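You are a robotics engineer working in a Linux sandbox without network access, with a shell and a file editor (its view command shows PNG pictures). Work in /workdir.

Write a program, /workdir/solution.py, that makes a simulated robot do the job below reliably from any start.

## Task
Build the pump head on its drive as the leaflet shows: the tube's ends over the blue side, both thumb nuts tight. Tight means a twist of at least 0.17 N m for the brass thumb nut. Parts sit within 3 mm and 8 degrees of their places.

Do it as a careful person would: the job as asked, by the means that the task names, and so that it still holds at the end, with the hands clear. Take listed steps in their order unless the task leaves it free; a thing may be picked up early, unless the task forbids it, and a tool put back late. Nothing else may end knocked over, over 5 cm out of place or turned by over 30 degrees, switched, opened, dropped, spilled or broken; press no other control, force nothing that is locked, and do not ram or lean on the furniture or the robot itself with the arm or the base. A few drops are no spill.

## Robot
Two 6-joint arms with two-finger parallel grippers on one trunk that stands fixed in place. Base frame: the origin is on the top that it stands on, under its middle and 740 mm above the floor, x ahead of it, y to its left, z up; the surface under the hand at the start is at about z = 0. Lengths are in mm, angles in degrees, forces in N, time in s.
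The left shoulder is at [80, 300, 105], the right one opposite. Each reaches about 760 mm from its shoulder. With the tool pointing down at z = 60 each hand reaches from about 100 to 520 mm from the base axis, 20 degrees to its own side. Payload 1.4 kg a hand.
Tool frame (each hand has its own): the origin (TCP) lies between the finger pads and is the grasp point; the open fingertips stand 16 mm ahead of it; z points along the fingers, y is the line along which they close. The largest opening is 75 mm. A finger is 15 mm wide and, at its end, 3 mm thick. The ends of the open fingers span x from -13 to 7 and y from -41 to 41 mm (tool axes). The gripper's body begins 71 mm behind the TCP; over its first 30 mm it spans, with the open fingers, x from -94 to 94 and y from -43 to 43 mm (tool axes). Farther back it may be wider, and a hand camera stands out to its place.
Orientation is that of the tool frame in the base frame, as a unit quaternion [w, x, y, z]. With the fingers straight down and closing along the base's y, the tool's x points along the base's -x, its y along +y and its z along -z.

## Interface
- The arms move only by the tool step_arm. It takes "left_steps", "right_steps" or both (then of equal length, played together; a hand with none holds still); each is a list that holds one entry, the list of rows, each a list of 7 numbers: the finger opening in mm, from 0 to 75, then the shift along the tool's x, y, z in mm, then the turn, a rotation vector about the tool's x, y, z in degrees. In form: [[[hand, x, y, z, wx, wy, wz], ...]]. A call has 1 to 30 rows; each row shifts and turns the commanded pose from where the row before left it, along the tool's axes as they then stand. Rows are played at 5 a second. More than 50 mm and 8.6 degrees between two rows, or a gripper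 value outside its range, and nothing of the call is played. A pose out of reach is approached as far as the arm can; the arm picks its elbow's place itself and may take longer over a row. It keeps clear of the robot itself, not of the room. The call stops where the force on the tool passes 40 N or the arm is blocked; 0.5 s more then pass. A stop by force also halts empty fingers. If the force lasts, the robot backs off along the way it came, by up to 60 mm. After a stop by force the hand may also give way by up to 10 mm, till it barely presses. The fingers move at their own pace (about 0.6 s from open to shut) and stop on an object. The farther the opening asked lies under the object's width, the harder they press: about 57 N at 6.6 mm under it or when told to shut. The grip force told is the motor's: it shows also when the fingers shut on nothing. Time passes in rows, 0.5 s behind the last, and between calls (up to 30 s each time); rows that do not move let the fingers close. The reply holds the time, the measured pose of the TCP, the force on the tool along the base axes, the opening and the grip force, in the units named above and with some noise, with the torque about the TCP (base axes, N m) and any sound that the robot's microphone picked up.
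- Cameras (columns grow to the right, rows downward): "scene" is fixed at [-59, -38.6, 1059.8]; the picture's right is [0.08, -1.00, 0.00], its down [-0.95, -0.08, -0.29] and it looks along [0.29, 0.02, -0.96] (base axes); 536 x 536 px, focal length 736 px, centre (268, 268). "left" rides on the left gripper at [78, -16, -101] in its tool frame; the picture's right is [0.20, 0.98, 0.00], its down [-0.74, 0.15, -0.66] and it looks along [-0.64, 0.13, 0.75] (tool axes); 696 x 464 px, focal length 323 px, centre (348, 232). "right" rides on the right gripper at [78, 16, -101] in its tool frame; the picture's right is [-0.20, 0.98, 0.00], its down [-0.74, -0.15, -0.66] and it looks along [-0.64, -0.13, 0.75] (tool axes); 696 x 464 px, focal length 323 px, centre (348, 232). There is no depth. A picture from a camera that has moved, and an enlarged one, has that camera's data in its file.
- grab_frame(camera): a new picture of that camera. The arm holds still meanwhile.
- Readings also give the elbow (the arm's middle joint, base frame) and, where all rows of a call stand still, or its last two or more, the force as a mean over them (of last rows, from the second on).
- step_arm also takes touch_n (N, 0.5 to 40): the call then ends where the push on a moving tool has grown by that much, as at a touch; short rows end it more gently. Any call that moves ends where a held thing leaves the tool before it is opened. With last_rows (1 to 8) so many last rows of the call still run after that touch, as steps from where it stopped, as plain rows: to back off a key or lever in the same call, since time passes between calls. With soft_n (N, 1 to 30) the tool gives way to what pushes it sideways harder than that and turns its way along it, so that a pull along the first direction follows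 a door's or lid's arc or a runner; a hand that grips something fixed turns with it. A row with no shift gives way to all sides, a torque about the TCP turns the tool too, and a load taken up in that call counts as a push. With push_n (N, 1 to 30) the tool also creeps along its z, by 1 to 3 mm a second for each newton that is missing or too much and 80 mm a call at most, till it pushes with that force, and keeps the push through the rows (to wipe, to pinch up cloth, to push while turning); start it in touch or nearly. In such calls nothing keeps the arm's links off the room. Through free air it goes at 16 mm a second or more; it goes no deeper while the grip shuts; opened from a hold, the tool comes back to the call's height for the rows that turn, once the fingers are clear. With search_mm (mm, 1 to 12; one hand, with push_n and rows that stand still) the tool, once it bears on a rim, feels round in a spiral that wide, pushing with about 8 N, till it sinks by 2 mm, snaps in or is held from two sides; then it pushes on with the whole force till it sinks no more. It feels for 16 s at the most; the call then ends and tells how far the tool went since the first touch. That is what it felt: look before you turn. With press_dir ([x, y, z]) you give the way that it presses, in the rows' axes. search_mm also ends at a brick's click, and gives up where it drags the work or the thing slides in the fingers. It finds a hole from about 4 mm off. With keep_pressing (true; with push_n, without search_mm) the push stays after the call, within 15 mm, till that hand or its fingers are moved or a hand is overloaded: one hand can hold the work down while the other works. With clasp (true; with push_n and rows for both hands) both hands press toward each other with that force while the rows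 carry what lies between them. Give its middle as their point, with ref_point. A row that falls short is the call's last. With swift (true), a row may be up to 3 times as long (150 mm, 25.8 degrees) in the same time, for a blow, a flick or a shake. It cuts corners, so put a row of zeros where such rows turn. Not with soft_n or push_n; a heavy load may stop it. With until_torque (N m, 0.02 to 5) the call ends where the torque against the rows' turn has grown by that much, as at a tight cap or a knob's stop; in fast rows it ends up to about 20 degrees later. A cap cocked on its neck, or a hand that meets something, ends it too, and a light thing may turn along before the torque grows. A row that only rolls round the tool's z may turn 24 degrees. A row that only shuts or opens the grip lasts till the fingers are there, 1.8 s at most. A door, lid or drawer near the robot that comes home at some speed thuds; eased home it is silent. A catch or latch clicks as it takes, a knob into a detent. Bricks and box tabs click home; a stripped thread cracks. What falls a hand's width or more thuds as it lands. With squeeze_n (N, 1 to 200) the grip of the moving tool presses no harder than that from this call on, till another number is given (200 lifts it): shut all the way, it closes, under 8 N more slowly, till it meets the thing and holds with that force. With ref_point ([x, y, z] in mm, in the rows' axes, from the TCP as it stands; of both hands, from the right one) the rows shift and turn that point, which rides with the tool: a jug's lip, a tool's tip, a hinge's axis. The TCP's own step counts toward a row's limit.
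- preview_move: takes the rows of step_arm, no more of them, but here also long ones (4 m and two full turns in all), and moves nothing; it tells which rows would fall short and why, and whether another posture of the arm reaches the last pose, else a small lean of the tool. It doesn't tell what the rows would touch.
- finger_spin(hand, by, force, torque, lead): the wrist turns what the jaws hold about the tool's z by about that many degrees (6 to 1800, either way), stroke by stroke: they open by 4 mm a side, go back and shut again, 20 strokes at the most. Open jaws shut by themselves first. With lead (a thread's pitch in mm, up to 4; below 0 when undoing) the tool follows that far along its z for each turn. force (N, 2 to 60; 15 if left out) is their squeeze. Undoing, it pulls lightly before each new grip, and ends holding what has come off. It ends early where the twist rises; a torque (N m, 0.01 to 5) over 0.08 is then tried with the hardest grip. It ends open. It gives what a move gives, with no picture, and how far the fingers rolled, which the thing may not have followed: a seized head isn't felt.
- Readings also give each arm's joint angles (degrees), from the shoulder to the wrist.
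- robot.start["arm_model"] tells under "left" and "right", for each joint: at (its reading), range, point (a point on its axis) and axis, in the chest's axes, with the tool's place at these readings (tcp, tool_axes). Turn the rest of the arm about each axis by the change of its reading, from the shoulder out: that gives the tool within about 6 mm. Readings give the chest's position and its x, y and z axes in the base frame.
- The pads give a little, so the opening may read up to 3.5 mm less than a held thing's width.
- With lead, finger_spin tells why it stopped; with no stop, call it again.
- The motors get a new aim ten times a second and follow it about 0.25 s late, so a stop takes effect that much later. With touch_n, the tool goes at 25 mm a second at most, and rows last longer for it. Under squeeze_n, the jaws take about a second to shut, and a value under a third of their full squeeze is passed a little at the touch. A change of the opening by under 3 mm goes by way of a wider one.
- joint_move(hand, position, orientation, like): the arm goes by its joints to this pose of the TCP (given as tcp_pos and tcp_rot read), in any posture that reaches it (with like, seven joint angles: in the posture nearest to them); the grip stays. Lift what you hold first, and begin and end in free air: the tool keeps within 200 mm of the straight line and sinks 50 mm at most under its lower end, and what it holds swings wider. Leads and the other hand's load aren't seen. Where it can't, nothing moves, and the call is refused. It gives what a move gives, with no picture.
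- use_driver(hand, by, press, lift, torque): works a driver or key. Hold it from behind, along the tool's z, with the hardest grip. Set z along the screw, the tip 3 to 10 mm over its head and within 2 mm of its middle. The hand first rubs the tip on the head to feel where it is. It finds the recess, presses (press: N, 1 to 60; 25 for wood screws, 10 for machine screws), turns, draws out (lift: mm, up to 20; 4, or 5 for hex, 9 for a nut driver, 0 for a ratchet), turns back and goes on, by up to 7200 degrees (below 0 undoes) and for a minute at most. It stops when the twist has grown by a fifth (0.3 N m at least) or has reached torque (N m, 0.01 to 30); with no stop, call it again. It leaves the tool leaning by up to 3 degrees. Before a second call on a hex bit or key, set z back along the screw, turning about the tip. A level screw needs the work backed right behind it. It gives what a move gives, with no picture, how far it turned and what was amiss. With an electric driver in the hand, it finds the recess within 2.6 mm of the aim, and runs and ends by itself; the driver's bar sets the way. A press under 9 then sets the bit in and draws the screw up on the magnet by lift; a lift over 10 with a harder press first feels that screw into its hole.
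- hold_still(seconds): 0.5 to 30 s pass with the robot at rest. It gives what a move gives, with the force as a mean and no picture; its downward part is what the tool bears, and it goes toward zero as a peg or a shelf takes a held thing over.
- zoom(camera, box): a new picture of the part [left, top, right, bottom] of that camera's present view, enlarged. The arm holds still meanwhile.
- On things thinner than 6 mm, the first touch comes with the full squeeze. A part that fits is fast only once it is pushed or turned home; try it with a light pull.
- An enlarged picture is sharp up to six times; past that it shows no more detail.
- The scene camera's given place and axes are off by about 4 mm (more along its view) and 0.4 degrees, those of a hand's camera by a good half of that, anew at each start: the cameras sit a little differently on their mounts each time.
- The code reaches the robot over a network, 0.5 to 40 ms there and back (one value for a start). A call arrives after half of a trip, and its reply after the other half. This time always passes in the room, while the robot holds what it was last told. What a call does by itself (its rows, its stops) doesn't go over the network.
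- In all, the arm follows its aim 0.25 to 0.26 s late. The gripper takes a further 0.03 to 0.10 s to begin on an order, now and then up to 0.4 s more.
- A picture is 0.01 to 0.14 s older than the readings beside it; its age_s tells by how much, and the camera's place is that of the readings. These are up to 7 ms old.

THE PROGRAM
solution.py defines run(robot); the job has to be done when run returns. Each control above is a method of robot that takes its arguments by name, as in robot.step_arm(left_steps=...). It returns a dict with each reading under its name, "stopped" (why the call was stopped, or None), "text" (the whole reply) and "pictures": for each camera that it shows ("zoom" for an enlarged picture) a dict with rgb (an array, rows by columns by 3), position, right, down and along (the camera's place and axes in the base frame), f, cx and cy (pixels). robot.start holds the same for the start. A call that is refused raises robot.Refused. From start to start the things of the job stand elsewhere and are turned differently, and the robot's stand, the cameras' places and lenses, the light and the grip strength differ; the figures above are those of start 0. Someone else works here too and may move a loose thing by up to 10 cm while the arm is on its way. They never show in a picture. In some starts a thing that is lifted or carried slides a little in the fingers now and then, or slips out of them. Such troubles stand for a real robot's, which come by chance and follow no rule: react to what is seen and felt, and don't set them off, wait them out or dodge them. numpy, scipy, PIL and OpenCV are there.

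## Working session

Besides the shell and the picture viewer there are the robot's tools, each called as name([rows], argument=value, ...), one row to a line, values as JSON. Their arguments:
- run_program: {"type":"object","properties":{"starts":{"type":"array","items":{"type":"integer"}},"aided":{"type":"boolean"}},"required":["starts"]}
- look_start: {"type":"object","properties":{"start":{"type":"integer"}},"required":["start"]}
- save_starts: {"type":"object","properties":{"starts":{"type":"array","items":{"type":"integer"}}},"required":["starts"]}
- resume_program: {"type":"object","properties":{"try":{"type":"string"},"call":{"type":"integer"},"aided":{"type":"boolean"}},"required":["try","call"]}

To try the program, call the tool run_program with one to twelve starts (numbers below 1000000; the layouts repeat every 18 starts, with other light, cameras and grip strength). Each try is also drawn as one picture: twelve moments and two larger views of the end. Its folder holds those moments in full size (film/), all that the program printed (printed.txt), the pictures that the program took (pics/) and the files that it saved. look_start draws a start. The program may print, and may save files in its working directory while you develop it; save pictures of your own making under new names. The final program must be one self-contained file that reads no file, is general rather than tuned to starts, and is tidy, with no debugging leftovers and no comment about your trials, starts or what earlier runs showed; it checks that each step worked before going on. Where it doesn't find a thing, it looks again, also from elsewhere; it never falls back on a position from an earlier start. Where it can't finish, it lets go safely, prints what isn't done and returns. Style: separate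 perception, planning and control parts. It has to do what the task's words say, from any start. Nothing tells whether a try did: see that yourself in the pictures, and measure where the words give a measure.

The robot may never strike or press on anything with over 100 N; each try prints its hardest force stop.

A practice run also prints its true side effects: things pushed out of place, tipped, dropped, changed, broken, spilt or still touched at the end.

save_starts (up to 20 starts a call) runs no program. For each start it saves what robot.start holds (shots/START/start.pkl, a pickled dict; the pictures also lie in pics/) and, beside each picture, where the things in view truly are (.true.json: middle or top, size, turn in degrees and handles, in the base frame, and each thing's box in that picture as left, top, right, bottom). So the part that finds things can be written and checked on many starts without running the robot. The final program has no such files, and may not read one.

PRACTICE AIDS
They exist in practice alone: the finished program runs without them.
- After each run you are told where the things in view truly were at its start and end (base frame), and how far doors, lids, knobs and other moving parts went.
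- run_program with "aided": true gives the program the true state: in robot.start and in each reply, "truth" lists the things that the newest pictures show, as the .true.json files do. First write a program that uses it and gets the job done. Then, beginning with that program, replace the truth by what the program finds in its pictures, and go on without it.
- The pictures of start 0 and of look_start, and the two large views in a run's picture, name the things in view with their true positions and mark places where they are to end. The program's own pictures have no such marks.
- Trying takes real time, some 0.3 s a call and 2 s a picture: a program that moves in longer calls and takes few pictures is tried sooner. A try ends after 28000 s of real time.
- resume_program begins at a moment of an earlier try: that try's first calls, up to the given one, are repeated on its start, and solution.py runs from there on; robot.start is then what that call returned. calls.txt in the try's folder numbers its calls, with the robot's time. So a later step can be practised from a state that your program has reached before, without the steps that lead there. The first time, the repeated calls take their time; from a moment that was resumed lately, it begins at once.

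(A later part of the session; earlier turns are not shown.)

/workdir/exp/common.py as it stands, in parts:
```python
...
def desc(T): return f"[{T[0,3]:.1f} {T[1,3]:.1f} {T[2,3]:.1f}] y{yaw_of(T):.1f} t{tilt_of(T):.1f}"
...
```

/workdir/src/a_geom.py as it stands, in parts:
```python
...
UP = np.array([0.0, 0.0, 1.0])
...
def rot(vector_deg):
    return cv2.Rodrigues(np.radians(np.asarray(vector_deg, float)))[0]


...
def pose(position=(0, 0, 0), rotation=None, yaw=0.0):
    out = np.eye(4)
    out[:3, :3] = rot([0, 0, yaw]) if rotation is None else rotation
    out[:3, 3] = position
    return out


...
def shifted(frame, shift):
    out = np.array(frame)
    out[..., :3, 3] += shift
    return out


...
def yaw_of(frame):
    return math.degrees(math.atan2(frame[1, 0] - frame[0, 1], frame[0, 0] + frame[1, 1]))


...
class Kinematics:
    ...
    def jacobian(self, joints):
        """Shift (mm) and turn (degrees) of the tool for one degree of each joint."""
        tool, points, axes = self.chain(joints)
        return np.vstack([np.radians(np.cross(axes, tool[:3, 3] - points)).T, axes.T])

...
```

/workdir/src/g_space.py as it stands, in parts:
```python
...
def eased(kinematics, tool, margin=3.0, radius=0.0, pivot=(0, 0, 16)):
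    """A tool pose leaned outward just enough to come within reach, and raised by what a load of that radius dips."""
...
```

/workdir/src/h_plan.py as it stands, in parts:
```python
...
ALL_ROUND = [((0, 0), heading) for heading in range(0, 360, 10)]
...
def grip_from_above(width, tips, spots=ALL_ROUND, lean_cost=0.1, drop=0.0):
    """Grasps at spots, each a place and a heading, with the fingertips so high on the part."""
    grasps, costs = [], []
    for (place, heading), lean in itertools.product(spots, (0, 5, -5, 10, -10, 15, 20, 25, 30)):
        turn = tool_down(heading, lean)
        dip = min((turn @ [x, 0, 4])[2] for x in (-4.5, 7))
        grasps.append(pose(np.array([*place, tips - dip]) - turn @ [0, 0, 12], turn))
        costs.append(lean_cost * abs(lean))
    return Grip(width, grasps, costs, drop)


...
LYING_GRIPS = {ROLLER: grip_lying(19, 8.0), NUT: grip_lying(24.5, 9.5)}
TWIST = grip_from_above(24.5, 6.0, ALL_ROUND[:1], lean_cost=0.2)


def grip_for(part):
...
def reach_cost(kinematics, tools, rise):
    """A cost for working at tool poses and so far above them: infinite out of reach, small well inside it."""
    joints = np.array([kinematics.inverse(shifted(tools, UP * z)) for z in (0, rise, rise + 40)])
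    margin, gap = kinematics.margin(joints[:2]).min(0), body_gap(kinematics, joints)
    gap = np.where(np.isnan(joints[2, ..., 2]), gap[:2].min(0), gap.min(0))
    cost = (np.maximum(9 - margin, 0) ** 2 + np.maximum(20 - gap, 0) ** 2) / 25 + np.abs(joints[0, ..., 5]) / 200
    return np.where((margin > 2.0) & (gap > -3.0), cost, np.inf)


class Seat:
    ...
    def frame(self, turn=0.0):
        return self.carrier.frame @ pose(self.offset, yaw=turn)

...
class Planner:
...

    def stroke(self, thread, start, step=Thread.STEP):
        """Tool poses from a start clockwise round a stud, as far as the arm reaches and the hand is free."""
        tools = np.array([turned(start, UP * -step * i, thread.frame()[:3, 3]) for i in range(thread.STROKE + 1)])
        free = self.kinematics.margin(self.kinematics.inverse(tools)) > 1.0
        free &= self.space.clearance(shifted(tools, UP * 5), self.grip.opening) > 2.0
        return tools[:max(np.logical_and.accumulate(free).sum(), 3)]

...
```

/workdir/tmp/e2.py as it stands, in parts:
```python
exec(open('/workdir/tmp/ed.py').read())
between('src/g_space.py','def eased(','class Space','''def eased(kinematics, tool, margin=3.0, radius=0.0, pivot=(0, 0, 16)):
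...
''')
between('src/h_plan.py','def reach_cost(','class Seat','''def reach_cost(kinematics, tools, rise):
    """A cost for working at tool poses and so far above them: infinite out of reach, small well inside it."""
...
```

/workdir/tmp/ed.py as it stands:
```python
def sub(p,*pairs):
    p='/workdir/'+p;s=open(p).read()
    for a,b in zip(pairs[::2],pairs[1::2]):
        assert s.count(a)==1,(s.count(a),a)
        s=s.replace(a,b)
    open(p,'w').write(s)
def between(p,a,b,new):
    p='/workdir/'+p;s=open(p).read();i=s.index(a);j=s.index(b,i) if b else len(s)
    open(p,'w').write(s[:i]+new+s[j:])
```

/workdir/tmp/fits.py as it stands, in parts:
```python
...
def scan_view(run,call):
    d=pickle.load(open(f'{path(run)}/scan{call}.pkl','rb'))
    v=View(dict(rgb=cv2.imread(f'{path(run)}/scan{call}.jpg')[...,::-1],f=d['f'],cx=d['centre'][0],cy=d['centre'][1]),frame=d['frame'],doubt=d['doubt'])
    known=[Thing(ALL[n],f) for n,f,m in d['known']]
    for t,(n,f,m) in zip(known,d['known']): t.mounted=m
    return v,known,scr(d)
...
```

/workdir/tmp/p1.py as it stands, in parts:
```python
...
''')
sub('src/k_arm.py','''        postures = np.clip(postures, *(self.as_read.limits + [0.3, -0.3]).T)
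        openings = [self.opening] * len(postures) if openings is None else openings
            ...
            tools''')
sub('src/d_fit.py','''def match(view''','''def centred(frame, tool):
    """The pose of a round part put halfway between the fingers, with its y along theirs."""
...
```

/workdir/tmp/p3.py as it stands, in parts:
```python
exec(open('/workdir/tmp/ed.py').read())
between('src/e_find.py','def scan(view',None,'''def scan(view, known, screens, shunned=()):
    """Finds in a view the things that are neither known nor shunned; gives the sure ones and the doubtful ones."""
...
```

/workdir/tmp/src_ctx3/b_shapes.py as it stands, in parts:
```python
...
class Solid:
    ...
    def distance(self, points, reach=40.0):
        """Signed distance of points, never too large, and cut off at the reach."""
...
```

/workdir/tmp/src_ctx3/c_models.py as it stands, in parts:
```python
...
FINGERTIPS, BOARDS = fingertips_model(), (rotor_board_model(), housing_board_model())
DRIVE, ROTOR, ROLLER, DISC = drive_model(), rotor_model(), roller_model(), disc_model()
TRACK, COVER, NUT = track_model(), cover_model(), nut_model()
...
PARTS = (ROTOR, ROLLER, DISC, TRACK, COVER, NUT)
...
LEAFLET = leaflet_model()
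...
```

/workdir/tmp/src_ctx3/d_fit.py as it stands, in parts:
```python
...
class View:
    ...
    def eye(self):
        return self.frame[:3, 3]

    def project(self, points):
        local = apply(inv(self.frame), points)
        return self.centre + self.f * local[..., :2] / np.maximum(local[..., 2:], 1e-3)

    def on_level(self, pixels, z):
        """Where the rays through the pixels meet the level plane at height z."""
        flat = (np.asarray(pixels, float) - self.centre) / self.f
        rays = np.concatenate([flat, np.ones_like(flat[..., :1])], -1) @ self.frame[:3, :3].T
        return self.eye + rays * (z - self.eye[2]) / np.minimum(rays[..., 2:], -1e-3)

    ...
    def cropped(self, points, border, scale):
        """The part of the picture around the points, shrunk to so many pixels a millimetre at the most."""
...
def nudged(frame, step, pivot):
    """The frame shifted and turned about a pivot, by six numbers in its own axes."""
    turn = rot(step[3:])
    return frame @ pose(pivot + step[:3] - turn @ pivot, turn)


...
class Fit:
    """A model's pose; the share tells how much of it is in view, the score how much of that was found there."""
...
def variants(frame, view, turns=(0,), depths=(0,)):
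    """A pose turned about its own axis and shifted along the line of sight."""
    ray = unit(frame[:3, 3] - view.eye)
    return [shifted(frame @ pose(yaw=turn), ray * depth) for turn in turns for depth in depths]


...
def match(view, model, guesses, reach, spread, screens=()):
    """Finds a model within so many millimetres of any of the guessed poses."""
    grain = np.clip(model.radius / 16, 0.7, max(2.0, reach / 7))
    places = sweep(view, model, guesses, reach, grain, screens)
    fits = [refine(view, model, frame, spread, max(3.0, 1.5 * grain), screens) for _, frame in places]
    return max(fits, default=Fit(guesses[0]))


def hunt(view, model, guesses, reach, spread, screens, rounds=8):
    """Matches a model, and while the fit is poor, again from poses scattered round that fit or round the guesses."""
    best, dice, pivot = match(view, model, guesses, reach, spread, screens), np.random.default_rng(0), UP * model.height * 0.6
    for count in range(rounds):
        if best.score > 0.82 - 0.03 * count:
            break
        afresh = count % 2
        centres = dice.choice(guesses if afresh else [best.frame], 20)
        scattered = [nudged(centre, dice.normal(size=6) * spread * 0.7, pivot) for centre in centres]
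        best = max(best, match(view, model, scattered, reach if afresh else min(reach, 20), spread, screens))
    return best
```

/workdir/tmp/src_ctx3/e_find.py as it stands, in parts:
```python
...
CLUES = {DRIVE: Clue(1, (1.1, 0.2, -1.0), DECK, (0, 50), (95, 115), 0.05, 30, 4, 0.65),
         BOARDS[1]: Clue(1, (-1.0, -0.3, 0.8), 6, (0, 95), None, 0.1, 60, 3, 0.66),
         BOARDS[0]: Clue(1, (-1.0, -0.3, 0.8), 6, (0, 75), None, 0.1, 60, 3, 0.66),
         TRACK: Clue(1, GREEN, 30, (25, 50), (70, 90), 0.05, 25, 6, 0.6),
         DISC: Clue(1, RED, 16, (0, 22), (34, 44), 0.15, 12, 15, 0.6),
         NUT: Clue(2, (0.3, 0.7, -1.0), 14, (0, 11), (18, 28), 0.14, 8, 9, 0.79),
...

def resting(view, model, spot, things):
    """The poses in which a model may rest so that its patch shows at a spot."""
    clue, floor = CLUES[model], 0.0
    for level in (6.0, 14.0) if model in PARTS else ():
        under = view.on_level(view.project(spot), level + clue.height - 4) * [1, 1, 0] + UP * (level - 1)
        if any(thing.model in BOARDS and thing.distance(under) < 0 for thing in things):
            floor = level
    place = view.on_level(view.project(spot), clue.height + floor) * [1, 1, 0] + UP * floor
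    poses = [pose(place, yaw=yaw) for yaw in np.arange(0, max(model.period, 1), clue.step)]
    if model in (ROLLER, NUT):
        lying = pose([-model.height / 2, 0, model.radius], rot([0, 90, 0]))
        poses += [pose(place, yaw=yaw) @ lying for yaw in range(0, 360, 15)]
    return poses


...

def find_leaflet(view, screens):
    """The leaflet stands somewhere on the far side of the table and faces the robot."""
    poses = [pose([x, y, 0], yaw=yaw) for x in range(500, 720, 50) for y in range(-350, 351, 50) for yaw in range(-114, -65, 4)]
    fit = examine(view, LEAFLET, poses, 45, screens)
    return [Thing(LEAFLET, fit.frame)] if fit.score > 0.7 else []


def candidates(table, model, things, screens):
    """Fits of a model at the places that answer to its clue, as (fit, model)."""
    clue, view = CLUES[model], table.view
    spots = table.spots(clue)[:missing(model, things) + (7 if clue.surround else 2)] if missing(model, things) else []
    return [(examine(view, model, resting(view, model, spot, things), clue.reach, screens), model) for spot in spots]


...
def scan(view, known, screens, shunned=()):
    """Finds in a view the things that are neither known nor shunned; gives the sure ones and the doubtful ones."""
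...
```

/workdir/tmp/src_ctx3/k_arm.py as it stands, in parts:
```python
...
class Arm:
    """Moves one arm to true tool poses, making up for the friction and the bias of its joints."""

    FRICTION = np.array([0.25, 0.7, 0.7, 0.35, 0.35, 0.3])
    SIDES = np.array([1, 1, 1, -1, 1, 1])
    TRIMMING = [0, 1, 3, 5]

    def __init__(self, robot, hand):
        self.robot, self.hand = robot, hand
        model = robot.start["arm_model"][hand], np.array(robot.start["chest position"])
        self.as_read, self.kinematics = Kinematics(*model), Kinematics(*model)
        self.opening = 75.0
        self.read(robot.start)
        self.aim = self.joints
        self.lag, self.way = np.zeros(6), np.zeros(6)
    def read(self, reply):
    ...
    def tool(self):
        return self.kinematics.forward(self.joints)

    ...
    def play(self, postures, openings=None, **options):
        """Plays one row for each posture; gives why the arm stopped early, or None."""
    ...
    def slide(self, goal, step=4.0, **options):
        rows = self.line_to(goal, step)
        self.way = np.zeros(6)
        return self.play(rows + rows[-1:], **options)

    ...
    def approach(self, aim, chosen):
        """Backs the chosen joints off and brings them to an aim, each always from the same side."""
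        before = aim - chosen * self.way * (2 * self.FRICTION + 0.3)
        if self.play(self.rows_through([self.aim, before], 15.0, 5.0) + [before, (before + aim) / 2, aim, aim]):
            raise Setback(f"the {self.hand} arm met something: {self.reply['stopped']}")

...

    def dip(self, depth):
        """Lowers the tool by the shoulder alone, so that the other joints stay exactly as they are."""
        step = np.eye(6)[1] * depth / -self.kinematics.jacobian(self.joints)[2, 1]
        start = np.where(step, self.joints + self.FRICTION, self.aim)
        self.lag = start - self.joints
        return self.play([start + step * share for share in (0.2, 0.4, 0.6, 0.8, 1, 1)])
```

```bash
cd /workdir; grep -n -E "see_work|SETBACK|settle" runs/021_start46/trace.txt | sed -n 1,60p | cut -c1-190 | sed 's/  */ /g' | tail -42
```

```text
240: 149 191s l see_work -> [1.4 0.2 22.1] y-163.5 t0.9 lag [-0.09 0.43 -0.77 0.1 0.28 -0.05] F [0.0, -0.4, 0.7] T [-0.01, 0.02, -0.02]
241: 156 202s l settle -> miss [ 0.5 0.2 -0.23] rot [0.46 0.22 0.02]
256: 159 204s l see_work -> [0.7 0.1 13.8] y-165.8 t1.7 lag [ 0.12 0.59 -0.06 -0.14 0.09 -0.11] F [-1.6, 0.7, 0.2] T [0.02, 0.04, 0.03]
276: 170 218s l settle -> miss [-2.47 1.1 -2.26] rot [ 0.35 0.36 -0.23]
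278: 174 224s l settle -> miss [-1.17 0.69 -2.44] rot [0.47 0.04 0.14]
307: 181 231s l see_work -> [-6.5 -2.9 67.8] y-46.8 t4.9 lag [-0.37 2.45 -2.82 1.16 -0.06 0.13] F [1.8, -0.5, 2.5] T [0.0, 0.02, -0.03]
308: 185 237s l settle -> miss [-1.31 1.23 -1.05] rot [0.17 0.04 0.27]
324: 187 237s l see_work -> [2.0 2.7 26.3] y-44.5 t0.4 lag [ 0.16 0.82 -1.14 0.2 0.18 0.08] F [-0.3, 0.8, -0.2] T [0.01, -0.01, -0.04]
325: 193 247s l settle -> miss [ 1.07 -1.14 -0.52] rot [ 0.15 -0.24 0.16]
340: 196 249s l see_work -> [-0.8 0.2 18.7] y-43.7 t0.7 lag [-0.19 1.25 -1.31 0.33 -0.05 -0.04] F [-6.5, 4.0, -2.7] T [-0.05, -0.04, 0.01]
359: 207 262s l settle -> miss [-1.96 -1.04 -0.85] rot [ 0.04 0.44 -0.17]
361: 210 265s l settle -> miss [-0.78 -0.11 -0.46] rot [-0.05 -0.42 0.2 ]
372: 217 275s l see_work -> [-0.2 2.5 49.3] y119.7 t2.8 lag [ 0.1 1.15 -0.7 0.31 0.36 0.35] F [0.7, -1.0, 1.3] T [-0.01, 0.02, 0.02]
373: 219 279s l settle -> miss [-0.27 -0.39 0.17] rot [ 0.02 0.09 -0.19]
379: 221 279s l see_work -> [0.9 0.5 11.1] y120.0 t0.1 lag [ 0.2 0.55 0.97 -0.56 0.37 0.45] F [0.0, 0.3, 0.7] T [0.02, 0.01, -0.02]
380: 227 288s l settle -> miss [-1.24 -0.62 -0.89] rot [ 0.11 -0.22 0.14]
386: 230 290s l see_work -> [-0.6 -0.6 0.7] y120.0 t0.7 lag [-0.08 0.93 -0.44 0.06 -0. 0.03] F [-2.4, 2.0, 0.5] T [-0.02, -0.03, -0.03]
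429: 244 307s l settle -> miss [-1.77 1.82 -2.7 ] rot [ 0.46 -0.05 -0.11]
432: 248 312s l settle -> miss [-0.37 -0.03 -2.09] rot [ 0.84 -0.08 0.1 ]
450: 263 336s l settle -> miss [-3.46 1.37 -0.97] rot [ 0.24 0.03 -0.07]
452: 266 339s l settle -> miss [-0.23 0.35 -0.08] rot [-0.58 -0.77 0.32]
462: 273 348s l see_work -> [9.1 -4.7 72.5] y-0.9 t2.0 lag [-0.49 0.36 0.46 -0.31 0.02 -0.04] F [2.6, -1.7, 1.8] T [0.02, 0.06, -0.02]
463: 277 354s l settle -> miss [-0.05 -0.63 -4.85] rot [-0.15 -0.16 0.18]
469: 279 354s l see_work -> [-0.2 1.5 46.3] y0.4 t0.6 lag [ 0.07 1.64 -2.11 0.23 0.36 0.07] F [-0.4, 1.0, 0.0] T [-0.04, 0.04, -0.02]
470: 281 358s l settle -> miss [-0.02 -0.01 -0.74] rot [ 0.18 -0.01 0.07]
475: 284 359s l see_work -> [-1.0 0.3 46.4] y0.2 t0.5 lag [ 0.16 1.81 -2.52 0.87 0.06 -0.09] F [-1.3, 0.6, -1.1] T [-0.01, 0.01, -0.03]
476: 288 365s l settle -> miss [-0.78 0.46 -3.47] rot [ 0.17 -0.09 0.13]
482: 290 365s l see_work -> [-0.9 -0.4 46.0] y0.3 t0.3 lag [ 0.18 0.75 -1.63 0.54 0.12 0.17] F [-0.1, 0.1, -1.3] T [0.04, -0.01, -0.03]
483: 297 377s l settle -> miss [-0.51 0.7 3.07] rot [ 0.01 -0.42 0.2 ]
488: 300 379s l see_work -> [-0.1 0.2 45.1] y0.1 t1.0 lag [ 0.38 1.1 -1.18 -0.17 -0.03 0.07] F [-2.9, 2.5, -1.9] T [-0.02, -0.01, -0.03]
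489: 304 385s l settle -> miss [-2.09 1.41 -1.92] rot [ 0.34 -0.16 0.49]
495: 306 385s l see_work -> [-1.6 -2.3 47.0] y0.4 t0.3 lag [ 0.25 0.57 -1.93 0.59 -0.16 -0.17] F [2.3, -0.5, 0.2] T [0.02, 0.02, -0.01]
496: 313 396s l settle -> miss [ 1.09 -0.33 -0.48] rot [-0.01 -0.16 0.15]
502: 316 398s l see_work -> [0.8 1.4 46.9] y0.1 t0.4 lag [ 0.25 1.85 -2.22 1.06 -0.08 0.07] F [-0.1, 1.2, -0.8] T [-0.05, 0.0, -0.01]
503: 320 404s l settle -> miss [-1.17 1.22 1.04] rot [-0.09 -0.74 0.19]
508: 322 404s l see_work -> [-1.4 -0.5 50.4] y0.3 t0.8 lag [ 0.23 1.1 -2.06 0.47 0.06 0.17] F [-2.5, 2.0, -2.5] T [0.09, -0.04, 0.01]
509: 328 414s l settle -> miss [0.05 0.06 1.34] rot [ 0.03 -0.26 0.17]
515: 331 416s l see_work -> [-0.1 0.0 43.7] y0.1 t1.0 lag [ 0.28 1.34 -2.22 0.7 -0.02 0.13] F [-3.1, 1.8, -2.6] T [0.0, -0.04, -0.03]
516: 335 422s l settle -> miss [-1.09 0.96 -3.76] rot [ 0.17 -0.02 0.37]
522: 337 422s l see_work -> [-1.0 -1.0 45.3] y0.2 t0.1 lag [ 0.14 0.58 -1.91 0.83 0.1 -0.02] F [-0.1, -0.4, -1.8] T [0.05, -0.02, -0.02]
523: 342 431s l settle -> miss [ 0.12 -0.27 -1.01] rot [ 0.07 -0.09 0.01]
529: 345 432s l see_work -> [0.0 -0.2 45.9] y0.0 t0.8 lag [ 0.37 1.18 -1.84 0.47 0.07 0. ] F [-2.7, 1.3, -1.6] T [0.04, 0.02, 0.0]
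```

```bash
cd /workdir; for r in 021_start46 021_start48; do echo $r; grep -E "see_work|>>|jump|stopped|travel" runs/$r/trace.txt | sed 's/  */ /g; s/F \[.*//; s/see_work.*lag/lag/; s/step_arm .*out of reach//' | cut -c1-170 | head -42; done
```

```text
021_start46
 1 1s l jump -> [ 0.34 -0.02 -0.28 -0.13 0.46 0.6 ]
 2 3s r jump -> [ 0.43 0.18 -0.51 -0.46 0.21 0.52]
 13 31s l travel -> q [-10. -0. 96. 84. 90. 55.] at [306. 305. 165.]
 20 41s l travel -> q [-10. -0. 95. 85. 90. -55.] at [293. 377. 166.]
 26 51s l travel -> q [-10. 19. 69. 85. 90. 55.] at [415. 326. 181.]
 32 59s l travel -> q [ -8. -28. 99. 82. 90. 1.] at [235. 325. 236.]
 33 62s r travel -> q [-9. 19. 69. 84. 90. 55.] at [ 415. -323. 179.]
 40 65s r travel -> q [15. 1. 94. 85. 90. 55.] at [ 291. -200. 167.]
 46 71s r travel -> q [ -7. -27. 99. 83. 91. 1.] at [ 234. -324. 237.]
 47 73s l travel -> q [-10. 20. 68. 85. 90. -55.] at [406. 396. 182.]
 53 77s l travel -> q [30. 37. 46. 82. 90. -0.] at [432. 81. 163.]
 57 80s l travel -> q [ -9. -3. 116. 52. 84. -27.] at [327. 346. 82.]
 69 95s l travel -> q [ 36. 38. 46. 84. 88. -62.] at [440. 77. 151.]
 71 95s l lag [ 0.02 0.58 0.71 0.06 0.18 -0.44] 
 77 102s l lag [ 0.18 0.59 -0.7 0.16 0.21 -0.02] 
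 86 114s l lag [ 0.11 1.14 -0.51 0.23 0.15 0.09] 
 93 124s l travel -> q [ 86. -4. 115. 66. 91. 9.] at [71. 87. 94.]
 104 138s l travel -> q [26. 30. 62. 82. 92. 91.] at [429. 92. 143.]
 106 138s l lag [-0.02 0.95 -1.45 0.99 -0.12 0.7 ] 
 112 145s l lag [ 0.14 0.43 -0.16 -0.57 0.11 0.36] 
 122 158s l lag [ 0.09 1.02 -0.47 0.02 0.06 -0.01] 
 129 169s l travel -> q [ 48. 10. 107. 58. 92. -9.] at [263. 99. 62.]
 141 184s l travel -> q [ 42. 33. 56. 84. 92. -102.] at [429. 58. 148.]
 143 184s l lag [-0.33 0.69 -0.32 0.64 0.03 -0.33] 
 149 191s l lag [-0.09 0.43 -0.77 0.1 0.28 -0.05] 
 159 204s l lag [ 0.12 0.59 -0.06 -0.14 0.09 -0.11] 
 166 215s l travel -> q [52. 51. 43. 73. 93. 5.] at [361. -68. 66.]
 179 231s l travel -> q [32. 43. 37. 83. 94. 7.] at [451. 75. 154.]
 181 231s l lag [-0.37 2.45 -2.82 1.16 -0.06 0.13] 
 187 237s l lag [ 0.16 0.82 -1.14 0.2 0.18 0.08] 
 196 249s l lag [-0.19 1.25 -1.31 0.33 -0.05 -0.04] 
 203 258s l travel -> q [ 21. 12. 105. 60. 93. -36.] at [346. 227. 66.]
 215 275s l travel -> q [ 27. 31. 59. 84. 91. 109.] at [438. 76. 149.]
 217 275s l lag [ 0.1 1.15 -0.7 0.31 0.36 0.35] 
 221 279s l lag [ 0.2 0.55 0.97 -0.56 0.37 0.45] 
 230 290s l lag [-0.08 0.93 -0.44 0.06 -0. 0.03] 
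 240 302s l travel -> q [ 92. 30. 55. 85. 92. -12.] at [ 69. -84. 169.]
 253 320s l travel -> q [50. 20. 91. 66. 91. 32.] at [261. 37. 72.]
 259 332s l travel -> q [ 49. 16. 94. 69. 77. -103.] at [299. 46. 79.]
 271 348s l travel -> q [ 28. 40. 38. 84. 88. -19.] at [460. 103. 172.]
 273 348s l lag [-0.49 0.36 0.46 -0.31 0.02 -0.04] 
 279 354s l lag [ 0.07 1.64 -2.11 0.23 0.36 0.07] 
021_start48
 1 1s l jump -> [ 0.12 0.32 -0.38 0.01 -0.54 -0.58]
 2 3s r jump -> [ 0.59 0.16 -0.6 -0.8 0.23 0.55]
 13 29s l travel -> q [-10. 19. 69. 84. 90. 54.] at [416. 325. 180.]
 20 34s l travel -> q [ -8. -28. 99. 82. 90. 1.] at [234. 324. 237.]
 21 36s r travel -> q [-10. -1. 96. 85. 90. -55.] at [ 292. -377. 167.]
 28 41s r travel -> q [ -8. -28. 100. 82. 90. -1.] at [ 235. -327. 237.]
 29 43s l travel -> q [-10. -0. 95. 85. 90. 55.] at [305. 307. 167.]
 35 48s l travel -> q [ -8. -28. 99. 83. 90. 1.] at [234. 324. 238.]
 36 51s r travel -> q [-10. -1. 96. 85. 90. 55.] at [ 304. -305. 167.]
 42 55s r travel -> q [ -8. -28. 100. 82. 90. 0.] at [ 233. -326. 237.]
 43 57s l travel -> q [-10. 19. 69. 84. 90. 0.] at [392. 359. 177.]
 49 61s l travel -> q [ -9. -28. 100. 83. 89. -1.] at [234. 326. 237.]
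 50 63s r travel -> q [-10. -1. 96. 85. 90. 0.] at [ 280. -338. 167.]
 66 69s r travel -> q [ -9. -28. 100. 82. 90. -0.] at [ 234. -326. 236.]
 67 71s l travel -> q [-10. 20. 68. 85. 90. 55.] at [418. 327. 180.]
 73 78s l travel -> q [-10. 1. 94. 85. 90. -55.] at [295. 379. 168.]
 79 82s l travel -> q [15. 0. 95. 85. 90. -0.] at [276. 243. 167.]
 85 88s l travel -> q [-10. 0. 95. 85. 90. 54.] at [307. 307. 167.]
 91 93s l travel -> q [-10. 19. 69. 85. 90. 0.] at [392. 357. 178.]
 97 97s l travel -> q [ -9. -28. 99. 83. 90. -1.] at [233. 325. 239.]
 98 100s r travel -> q [-10. 19. 69. 85. 90. 55.] at [ 415. -324. 181.]
 104 102s r travel -> q [-10. 1. 94. 84. 90. 55.] at [ 312. -306. 167.]
 110 108s r travel -> q [-10. 0. 95. 85. 90. -55.] at [ 295. -378. 167.]
 116 112s r travel -> q [ -9. -28. 100. 82. 90. -1.] at [ 234. -327. 236.]
 117 116s l travel -> q [ -10. -1. 96. 85. 90. -105.] at [327. 390. 167.]
 123 122s l travel -> q [ -8. -28. 99. 83. 90. -1.] at [234. 325. 238.]
 124 124s r travel -> q [-10. 20. 69. 85. 90. -0.] at [ 390. -356. 175.]
 130 128s r travel -> q [15. 0. 95. 85. 90. 54.] at [ 289. -202. 167.]
 136 132s r travel -> q [ -8. -28. 100. 82. 90. 0.] at [ 234. -326. 237.]
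 137 134s l travel -> q [-10. -1. 96. 85. 90. 0.] at [280. 340. 166.]
 143 138s l travel -> q [ -8. -28. 99. 83. 90. -0.] at [232. 325. 238.]
 144 140s r travel -> q [-10. -1. 96. 85. 90. -0.] at [ 280. -338. 167.]
 150 144s r travel -> q [ -8. -28. 100. 82. 90. -0.] at [ 234. -326. 237.]
 151 146s l travel -> q [ 64. -1. 96. 85. 90. 104.] at [141. 32. 168.]
 157 151s l travel -> q [15. -0. 95. 85. 90. 55.] at [284. 203. 167.]
 178 164s l travel -> q [-10. -1. 95. 85. 90. 55.] at [304. 307. 168.]
 184 168s l travel -> q [-10. 19. 69. 85. 90. 55.] at [415. 326. 182.]
 190 175s l travel -> q [14. 0. 95. 85. 90. 0.] at [277. 244. 167.]
 196 180s l travel -> q [-10. 0. 95. 85. 90. -55.] at [294. 377. 167.]
 202 185s l travel -> q [ -10. 0. 95. 85. 90. -105.] at [329. 391. 167.]
 208 191s l travel -> q [ -9. -28. 99. 83. 89. -1.] at [234. 326. 238.]
 209 197s r travel -> q [ 65. 20. 68. 85. 90. -104.] at [264. 38. 187.]
```

```bash
cd /workdir; cat > tmp/e3.py <<'E'
exec(open('/workdir/tmp/ed.py').read())
sub('src/h_plan.py','(0, 5, -5, 10, -10, 15, 20, 25, 30)','range(-20, 31, 5)',
'''    cost = (np.maximum(9 - margin, 0) ** 2 + np.maximum(20 - gap, 0) ** 2) / 25 + np.abs(joints[0, ..., 5]) / 200
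''','''    cost = (np.maximum(9 - margin, 0) ** 2 + np.maximum(20 - gap, 0) ** 2) / 25
    cost += np.maximum(55 - joints[0, ..., 2], 0) / 15 + np.abs(joints[0, ..., 5]) / 200
''',
'''TWIST = grip_from_above(24.5, 6.0, ALL_ROUND[:1], lean_cost=0.2)
''','''TWIST = grip_from_above(24.5, 6.0, ALL_ROUND[:1], lean_cost=0.2)
PRESSES = {TRACK: grip_from_above(75, 34.0, ALL_ROUND[9::18]), COVER: grip_from_above(75, 5.0, ALL_ROUND[9::18])}
''',
'''    def stroke(self, thread''','''    def pressing_tool(self, seat):
        """The tool pose in which the open fingertips stand on the seated part, one beside each stud."""
        press = PRESSES[seat.model]
        tools = seat.frame() @ press.grasps
        reached = np.array([eased(self.kinematics, shifted(tool, UP * 15), 2.5) for tool in tools])
        costs = press.costs + reach_cost(self.kinematics, reached, 0) + np.abs(reached[:, 2, 1]) * 60
        return shifted(reached[costs.argmin()], UP * -15)

    def stroke(self, thread''')
between('src/d_fit.py','def hunt(',None,'''def hunt(view, model, guesses, reach, spread, screens, good=0.82, hopeless=0.0, rounds=8):
    """Matches a model, and while the fit is not good, again from poses scattered round that fit or round the guesses."""
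    best = match(view, model, guesses, reach, spread, screens)
    dice, pivot = np.random.default_rng(0), UP * model.height * 0.6
    for count in range(rounds):
        if not hopeless <= best.score < good - 0.03 * count:
            break
        afresh = count % 2
        centres = dice.choice(guesses if afresh else [best.frame], 20)
        scattered = [nudged(centre, dice.normal(size=6) * spread * 0.7, pivot) for centre in centres]
        best = max(best, match(view, model, scattered, reach if afresh else min(reach, 20), spread, screens))
    return best
''')
between('src/e_find.py','def resting(','def find_leaflet','''def rests(model, place):
    """The poses in which a model may rest at a place."""
    poses = [pose(place, yaw=yaw) for yaw in np.arange(0, max(model.period, 1), CLUES[model].step)]
    if model in (ROLLER, NUT):
        lying = pose([-model.height / 2, 0, model.radius], rot([0, 90, 0]))
        poses += [pose(place, yaw=yaw) @ lying for yaw in range(0, 360, 15)]
    return poses


def footing(view, model, spot, things):
    """The place on the table or on a board at which a model rests if its patch shows at a spot."""
    height, floor = CLUES[model].height, 0.0
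    for level in (6.0, 14.0) if model in PARTS else ():
        under = view.on_level(view.project(spot), level + height - 4) * [1, 1, 0] + UP * (level - 1)
        if any(thing.model in BOARDS and thing.distance(under) < 0 for thing in things):
            floor = level
    return view.on_level(view.project(spot), height + floor) * [1, 1, 0] + UP * floor


def examine(view, model, poses, reach, screens):
    """Fits a model that rests near one of the poses; what is hidden of it counts against the fit."""
    places = np.array([frame[:3, 3] for frame in poses])
    crop = view.cropped(np.vstack([places, places + UP * model.height]), model.radius * 1.3 + reach + 10,
                        25 / model.radius ** 0.7)
    may_tilt = model in (ROTOR, DISC, TRACK, COVER)
    tilt = 8.0 if may_tilt else 5.0 if model in PARTS else view.doubt
    spread = [6, 6, 2 + 2 * view.doubt, tilt, tilt, 8]
    fit = hunt(crop, model, poses, reach, spread, screens, 0.8, 0.45, rounds=3 * may_tilt)
    if reach > 20:
        level = pose(view.on_level(view.project(fit.frame[:3, 3]), poses[0][2, 3]), yaw=yaw_of(fit.frame))
        fit = max(fit, match(crop, model, variants(level, view, (-3, 0, 3)), min(reach / 3, 20), spread, screens))
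    return Fit(fit.frame, fit.score * min(fit.share / 0.6, 1), fit.share)


''')
sub('src/e_find.py','''    return [(examine(view, model, resting(view, model, spot, things), clue.reach, screens), model) for spot in spots]
''','''    places = [footing(view, model, spot, things) for spot in spots]
    return [(examine(view, model, rests(model, place), clue.reach, screens), model) for place in places]
''')
between('src/k_arm.py','    def dip(',None,'''    def dip(self, depth):
        """Lowers the tool by the shoulder alone, so that the other joints stay exactly as they are."""
        step = self.SHOULDER / -self.kinematics.jacobian(self.joints)[2, 1]
        start = np.where(step, np.maximum(self.aim, self.joints + self.FRICTION), self.aim)
        self.lag, goal = start - self.joints, self.tool[2, 3] - depth
        stopped = self.play([start + step * depth * share for share in (0.2, 0.4, 0.6, 0.8, 1, 1)])
        short = self.tool[2, 3] - goal
        if short > 2.5 and not stopped:
            self.play([self.aim + step * min(short, 8) * share for share in (0.5, 1, 1)])

    def lower(self, goal):
        """Slides down to a pose; gives how far the tool stays above it."""
        if not self.slide(goal) and self.tool[2, 3] - goal[2, 3] > 2.0:
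            self.dip(min(self.tool[2, 3] - goal[2, 3], 6))
        return self.tool[2, 3] - goal[2, 3]
''')
sub('src/k_arm.py','''    TRIMMING = [0, 1, 3, 5]
''','''    SHOULDER, TRIMMING = np.eye(6)[1], [0, 1, 3, 5]
''',
'''        before = aim - chosen * self.way * (2 * self.FRICTION + 0.3)
''','''        friction = np.maximum(self.FRICTION, self.SHOULDER * np.minimum(self.lag, 1.4))
        before = aim - chosen * self.way * (2 * friction + 0.3)
''')
E
python3 tmp/e3.py; export OMP_NUM_THREADS=1 OPENBLAS_NUM_THREADS=1; grep -n "scan from" runs/021_start48/trace.txt | head -8 | cut -c1-250; cat > tmp/t13.py <<'E'
# rescan logged scans: t13.py run:call,call
import sys;args=sys.argv[1:];sys.argv=sys.argv[:1]
exec(open('/workdir/tmp/fits.py').read())
_ex=examine
def examine(v,m,*a):
    f=_ex(v,m,*a)
    if f.score>0.55 and m is not LEAFLET: print('    ',m.name,round(f.score,2),round(f.share,1),desc(f.frame))
    return f
for a in args:
    run,calls=a.split(':')
    for c in calls.split(','):
        v,known,sc=scan_view(run,int(c));t=time.time();r=scan(v,known,sc)
        print(run,c,round(time.time()-t),'s',[[t.model.name for t in x] for x in r])
E
ls runs/021_start48/scan*.pkl | sed 's/.*scan//; s/.pkl//' | sort -n | head -12 | tr '\n' ' '
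```

```text
24:  12     3s     scan from [  13.   46. 1067.] cpu 22 ((leaflet[629.6 100.7 -4.6] y-90.8 t0.3 drive[392.5 41.6 -1.5] y23.7 t0.2 housing board[323.6 -187.7 -3.8] y-93.3 t0.3 rotor board[335.9 317.8 -0.5] y-89.5 t0.0 track[200.0 -216.5 0.0] y177.0 t4
27:  19    29s     scan from [386. 245. 275.] cpu 2 (() ())
31:  27    36s     scan from [ 224. -419.  270.] cpu 1 (() ())
34:  34    43s     scan from [288. 228. 266.] cpu 2 (() ())
37:  41    51s     scan from [ 287. -227.  271.] cpu 1 (() ())
40:  48    57s     scan from [307. 325. 267.] cpu 2 (() ())
43:  55    63s     scan from [ 206. -307.  270.] cpu 1 (() ())
47:  65    63s       scan from [  13.   46. 1067.] cpu 2 (() ())
12 19 27 34 41 48 55 65 72 78 84 90 
```

```bash
cd /workdir; export OMP_NUM_THREADS=1 OPENBLAS_NUM_THREADS=1; python3 tmp/t13.py 021_48:12,19,34,48,72,78; (timeout 560 python3 tmp/t2.py scene $(seq 18 35) > tmp/t2.out 2>&1; cut -c1-220 tmp/t2.out)
```

```text
     drive 0.9 1.0 [392.74  41.47  -2.21] yaw 23.8 tilt 0.11
     rotor board 0.89 0.7 [335.91 317.81  -0.5 ] yaw -89.5 tilt 0.02
     housing board 0.94 1.0 [ 323.5  -187.7    -3.66] yaw -93.3 tilt 0.31
     housing board 0.57 0.5 [355.95 347.45   2.49] yaw 0.5 tilt 0.02
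     track 0.92 1.0 [ 199.72 -216.69    0.01] yaw 176.8 tilt 4.25
     disc 0.7 1.0 [368.95 270.49  12.82] yaw 10.2 tilt 1.84
     nut 0.56 0.8 [553.67 423.46  10.89] yaw -89.0 tilt 91.92
     nut 0.89 1.0 [ 209.85 -347.26   -0.2 ] yaw 2.4 tilt 0.68
     nut 0.6 0.8 [539.19 423.57  13.38] yaw -89.6 tilt 92.61
     nut 0.92 1.0 [267.16 159.66  -0.39] yaw 7.5 tilt 1.06
     roller 0.82 1.0 [138.19 207.48  -0.08] yaw -0.0 tilt 1.28
     roller 0.84 1.0 [407.74 185.61  -0.28] yaw -0.0 tilt 1.09
     roller 0.82 1.0 [183.07 147.95  -0.08] yaw -0.0 tilt 1.75
     roller 0.66 0.8 [533.66 -90.53  10.45] yaw -90.5 tilt 92.17
     roller 0.75 0.9 [540.99 295.04   9.77] yaw 102.9 tilt 87.75
     roller 0.63 0.8 [537.89 167.58  10.27] yaw 90.1 tilt 89.38
     roller 0.59 0.8 [534.83 197.74  10.59] yaw -76.6 tilt 89.69
     cover 0.85 1.0 [186.33  46.46  -3.22] yaw 104.3 tilt 0.21
021_48 12 18 s [['leaflet', 'drive', 'housing board', 'rotor board', 'track', 'disc', 'nut', 'nut', 'roller', 'roller', 'roller', 'cover'], []]
     rotor 0.94 1.0 [318.57 404.11  -3.43] yaw 101.9 tilt 13.77
021_48 19 5 s [['rotor'], []]
     rotor 0.91 1.0 [312.81 417.39   0.28] yaw 102.7 tilt 12.75
021_48 34 5 s [['rotor'], []]
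021_48 48 3 s [[], ['rotor']]
     rotor 0.93 1.0 [318.51 403.96  -2.77] yaw 102.0 tilt 13.64
021_48 72 6 s [['rotor'], []]
     rotor 0.66 1.0 [314.62 419.7    0.58] yaw 103.0 tilt 11.65
021_48 78 3 s [[], ['rotor']]
18 scene 25s drie *96|rotd *81|houd *73 61|trak *91|disc *79|nutt *94 *90|rolr *92 *91 *90 68|rotr *85|covr 
    MISS ['cover[ 341. -248.]']
19 scene 26s drie *94|rotd 63|houd *94|trak *89|disc *84|nutt *92|rolr *84 *83 *74|rotr *85 63|covr *87
    MISS ['roller[147.  35.]', 'nut[ 219. -436.]', 'rotor board[296. 206.]']
20 scene 26s drie *90 *44|rotd |houd *96|trak |disc *32|nutt *91 *87 58|rolr *83 *83 75|rotr |covr *90
    MISS ['rotor[171. 398.]', 'roller[414. 316.]', 'disc[317. 319.]', 'track[  -4. -117.]', 'rotor board[285. 367.]']
21 scene 26s drie *97 *97|rotd *76|houd *95|trak *92|disc *88|nutt *94 *92 61|rolr *91 *86 *83 60|rotr *89|covr *92
22 scene 25s drie *90|rotd *88 63|houd *97|trak |disc *87|nutt *96 *92 77|rolr *91 *91 68 67|rotr *93|covr *78
    MISS ['roller[470. 181.]', 'track[  82. -527.]']
23 scene 21s drie *92|rotd *73 63|houd *96|trak *91|disc *87|nutt *96 *92|rolr *91 *88|rotr *91|covr *83
24 scene 28s drie *89|rotd *85 66|houd *97 70|trak *92|disc *86|nutt *91 *91 62|rolr *89 *87 *84 61|rotr *92|covr 
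    MISS ['cover[ 211. -355.]']
25 scene 21s drie *59|rotd *80|houd |trak |disc *88|nutt *95|rolr *84 *83 *81 59|rotr *91|covr *80
    MISS ['drive[333. 182.]', 'track[ 291. -221.]', 'nut[ 138. -109.]', 'housing board[336. -65.]']
26 scene 28s drie *96|rotd *88 58|houd *74|trak *91|disc *85|nutt *85 *84|rolr *87 *85 *81 69|rotr *84|covr 
    MISS ['cover[ 427. -354.]']
27 scene 17s drie *94|rotd *84|houd *80|trak |disc *90|nutt *86 *86|rolr *81 *78 *76 56|rotr *87|covr *64 *36
    MISS ['roller[457.  63.]', 'roller[368.  32.]', 'track[ 218. -462.]']
28 scene 26s drie *95|rotd *92|houd *91|trak *92|disc *88|nutt *88 *86|rolr *89 *84 *84 73|rotr *89 56|covr 
    MISS ['cover[ 190. -395.]']
29 scene 25s drie *92|rotd *77|houd *88|trak *56|disc *96|nutt *92 *92 *87|rolr *80 *78 *77 *77|rotr *88|covr *82 *35
    MISS ['roller[457.  73.]', 'roller[353.  66.]', 'track[ 263. -194.]']
30 scene 16s drie *86|rotd *86|houd *94|trak *91|disc *84|nutt *93 *91|rolr *85 *81 *79|rotr |covr *84
    MISS ['rotor[314. 424.]']
31 scene 26s drie *93 *91|rotd *90|houd *71 61|trak |disc *97|nutt *86|rolr *84 *78 *77 64|rotr *86|covr *91 *40
    MISS ['roller[451. 265.]', 'roller[379. 278.]', 'track[183. -63.]', 'nut[126. 145.]']
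32 scene 26s drie *98|rotd *90|houd |trak |disc *86|nutt *93 *92|rolr *96 *88 *84 76|rotr *91|covr 
    MISS ['track[ 283. -404.]', 'cover[ 443. -429.]', 'housing board[ 337. -404.]']
33 scene 28s drie *88|rotd *93 68|houd *92|trak *66|disc *88|nutt *91 *90|rolr *88 *88 *86 65|rotr *92|covr 
    MISS ['cover[ 390. -381.]']
34 scene 21s drie *95|rotd 61 58|houd *94|trak *81|disc *90|nutt *93 *91|rolr *80 *68 63 55|rotr *90|covr *75
    MISS ['roller[158.  56.]', 'roller[501. 176.]', 'rotor board[335. 117.]']
35 scene 21s drie *84|rotd *92|houd |trak |disc *76|nutt *94|rolr *87 *86 *85 74|rotr *85|covr *69
    MISS ['track[ 364. -456.]', 'nut[ 352. -336.]', 'housing board[ 291. -429.]']
```

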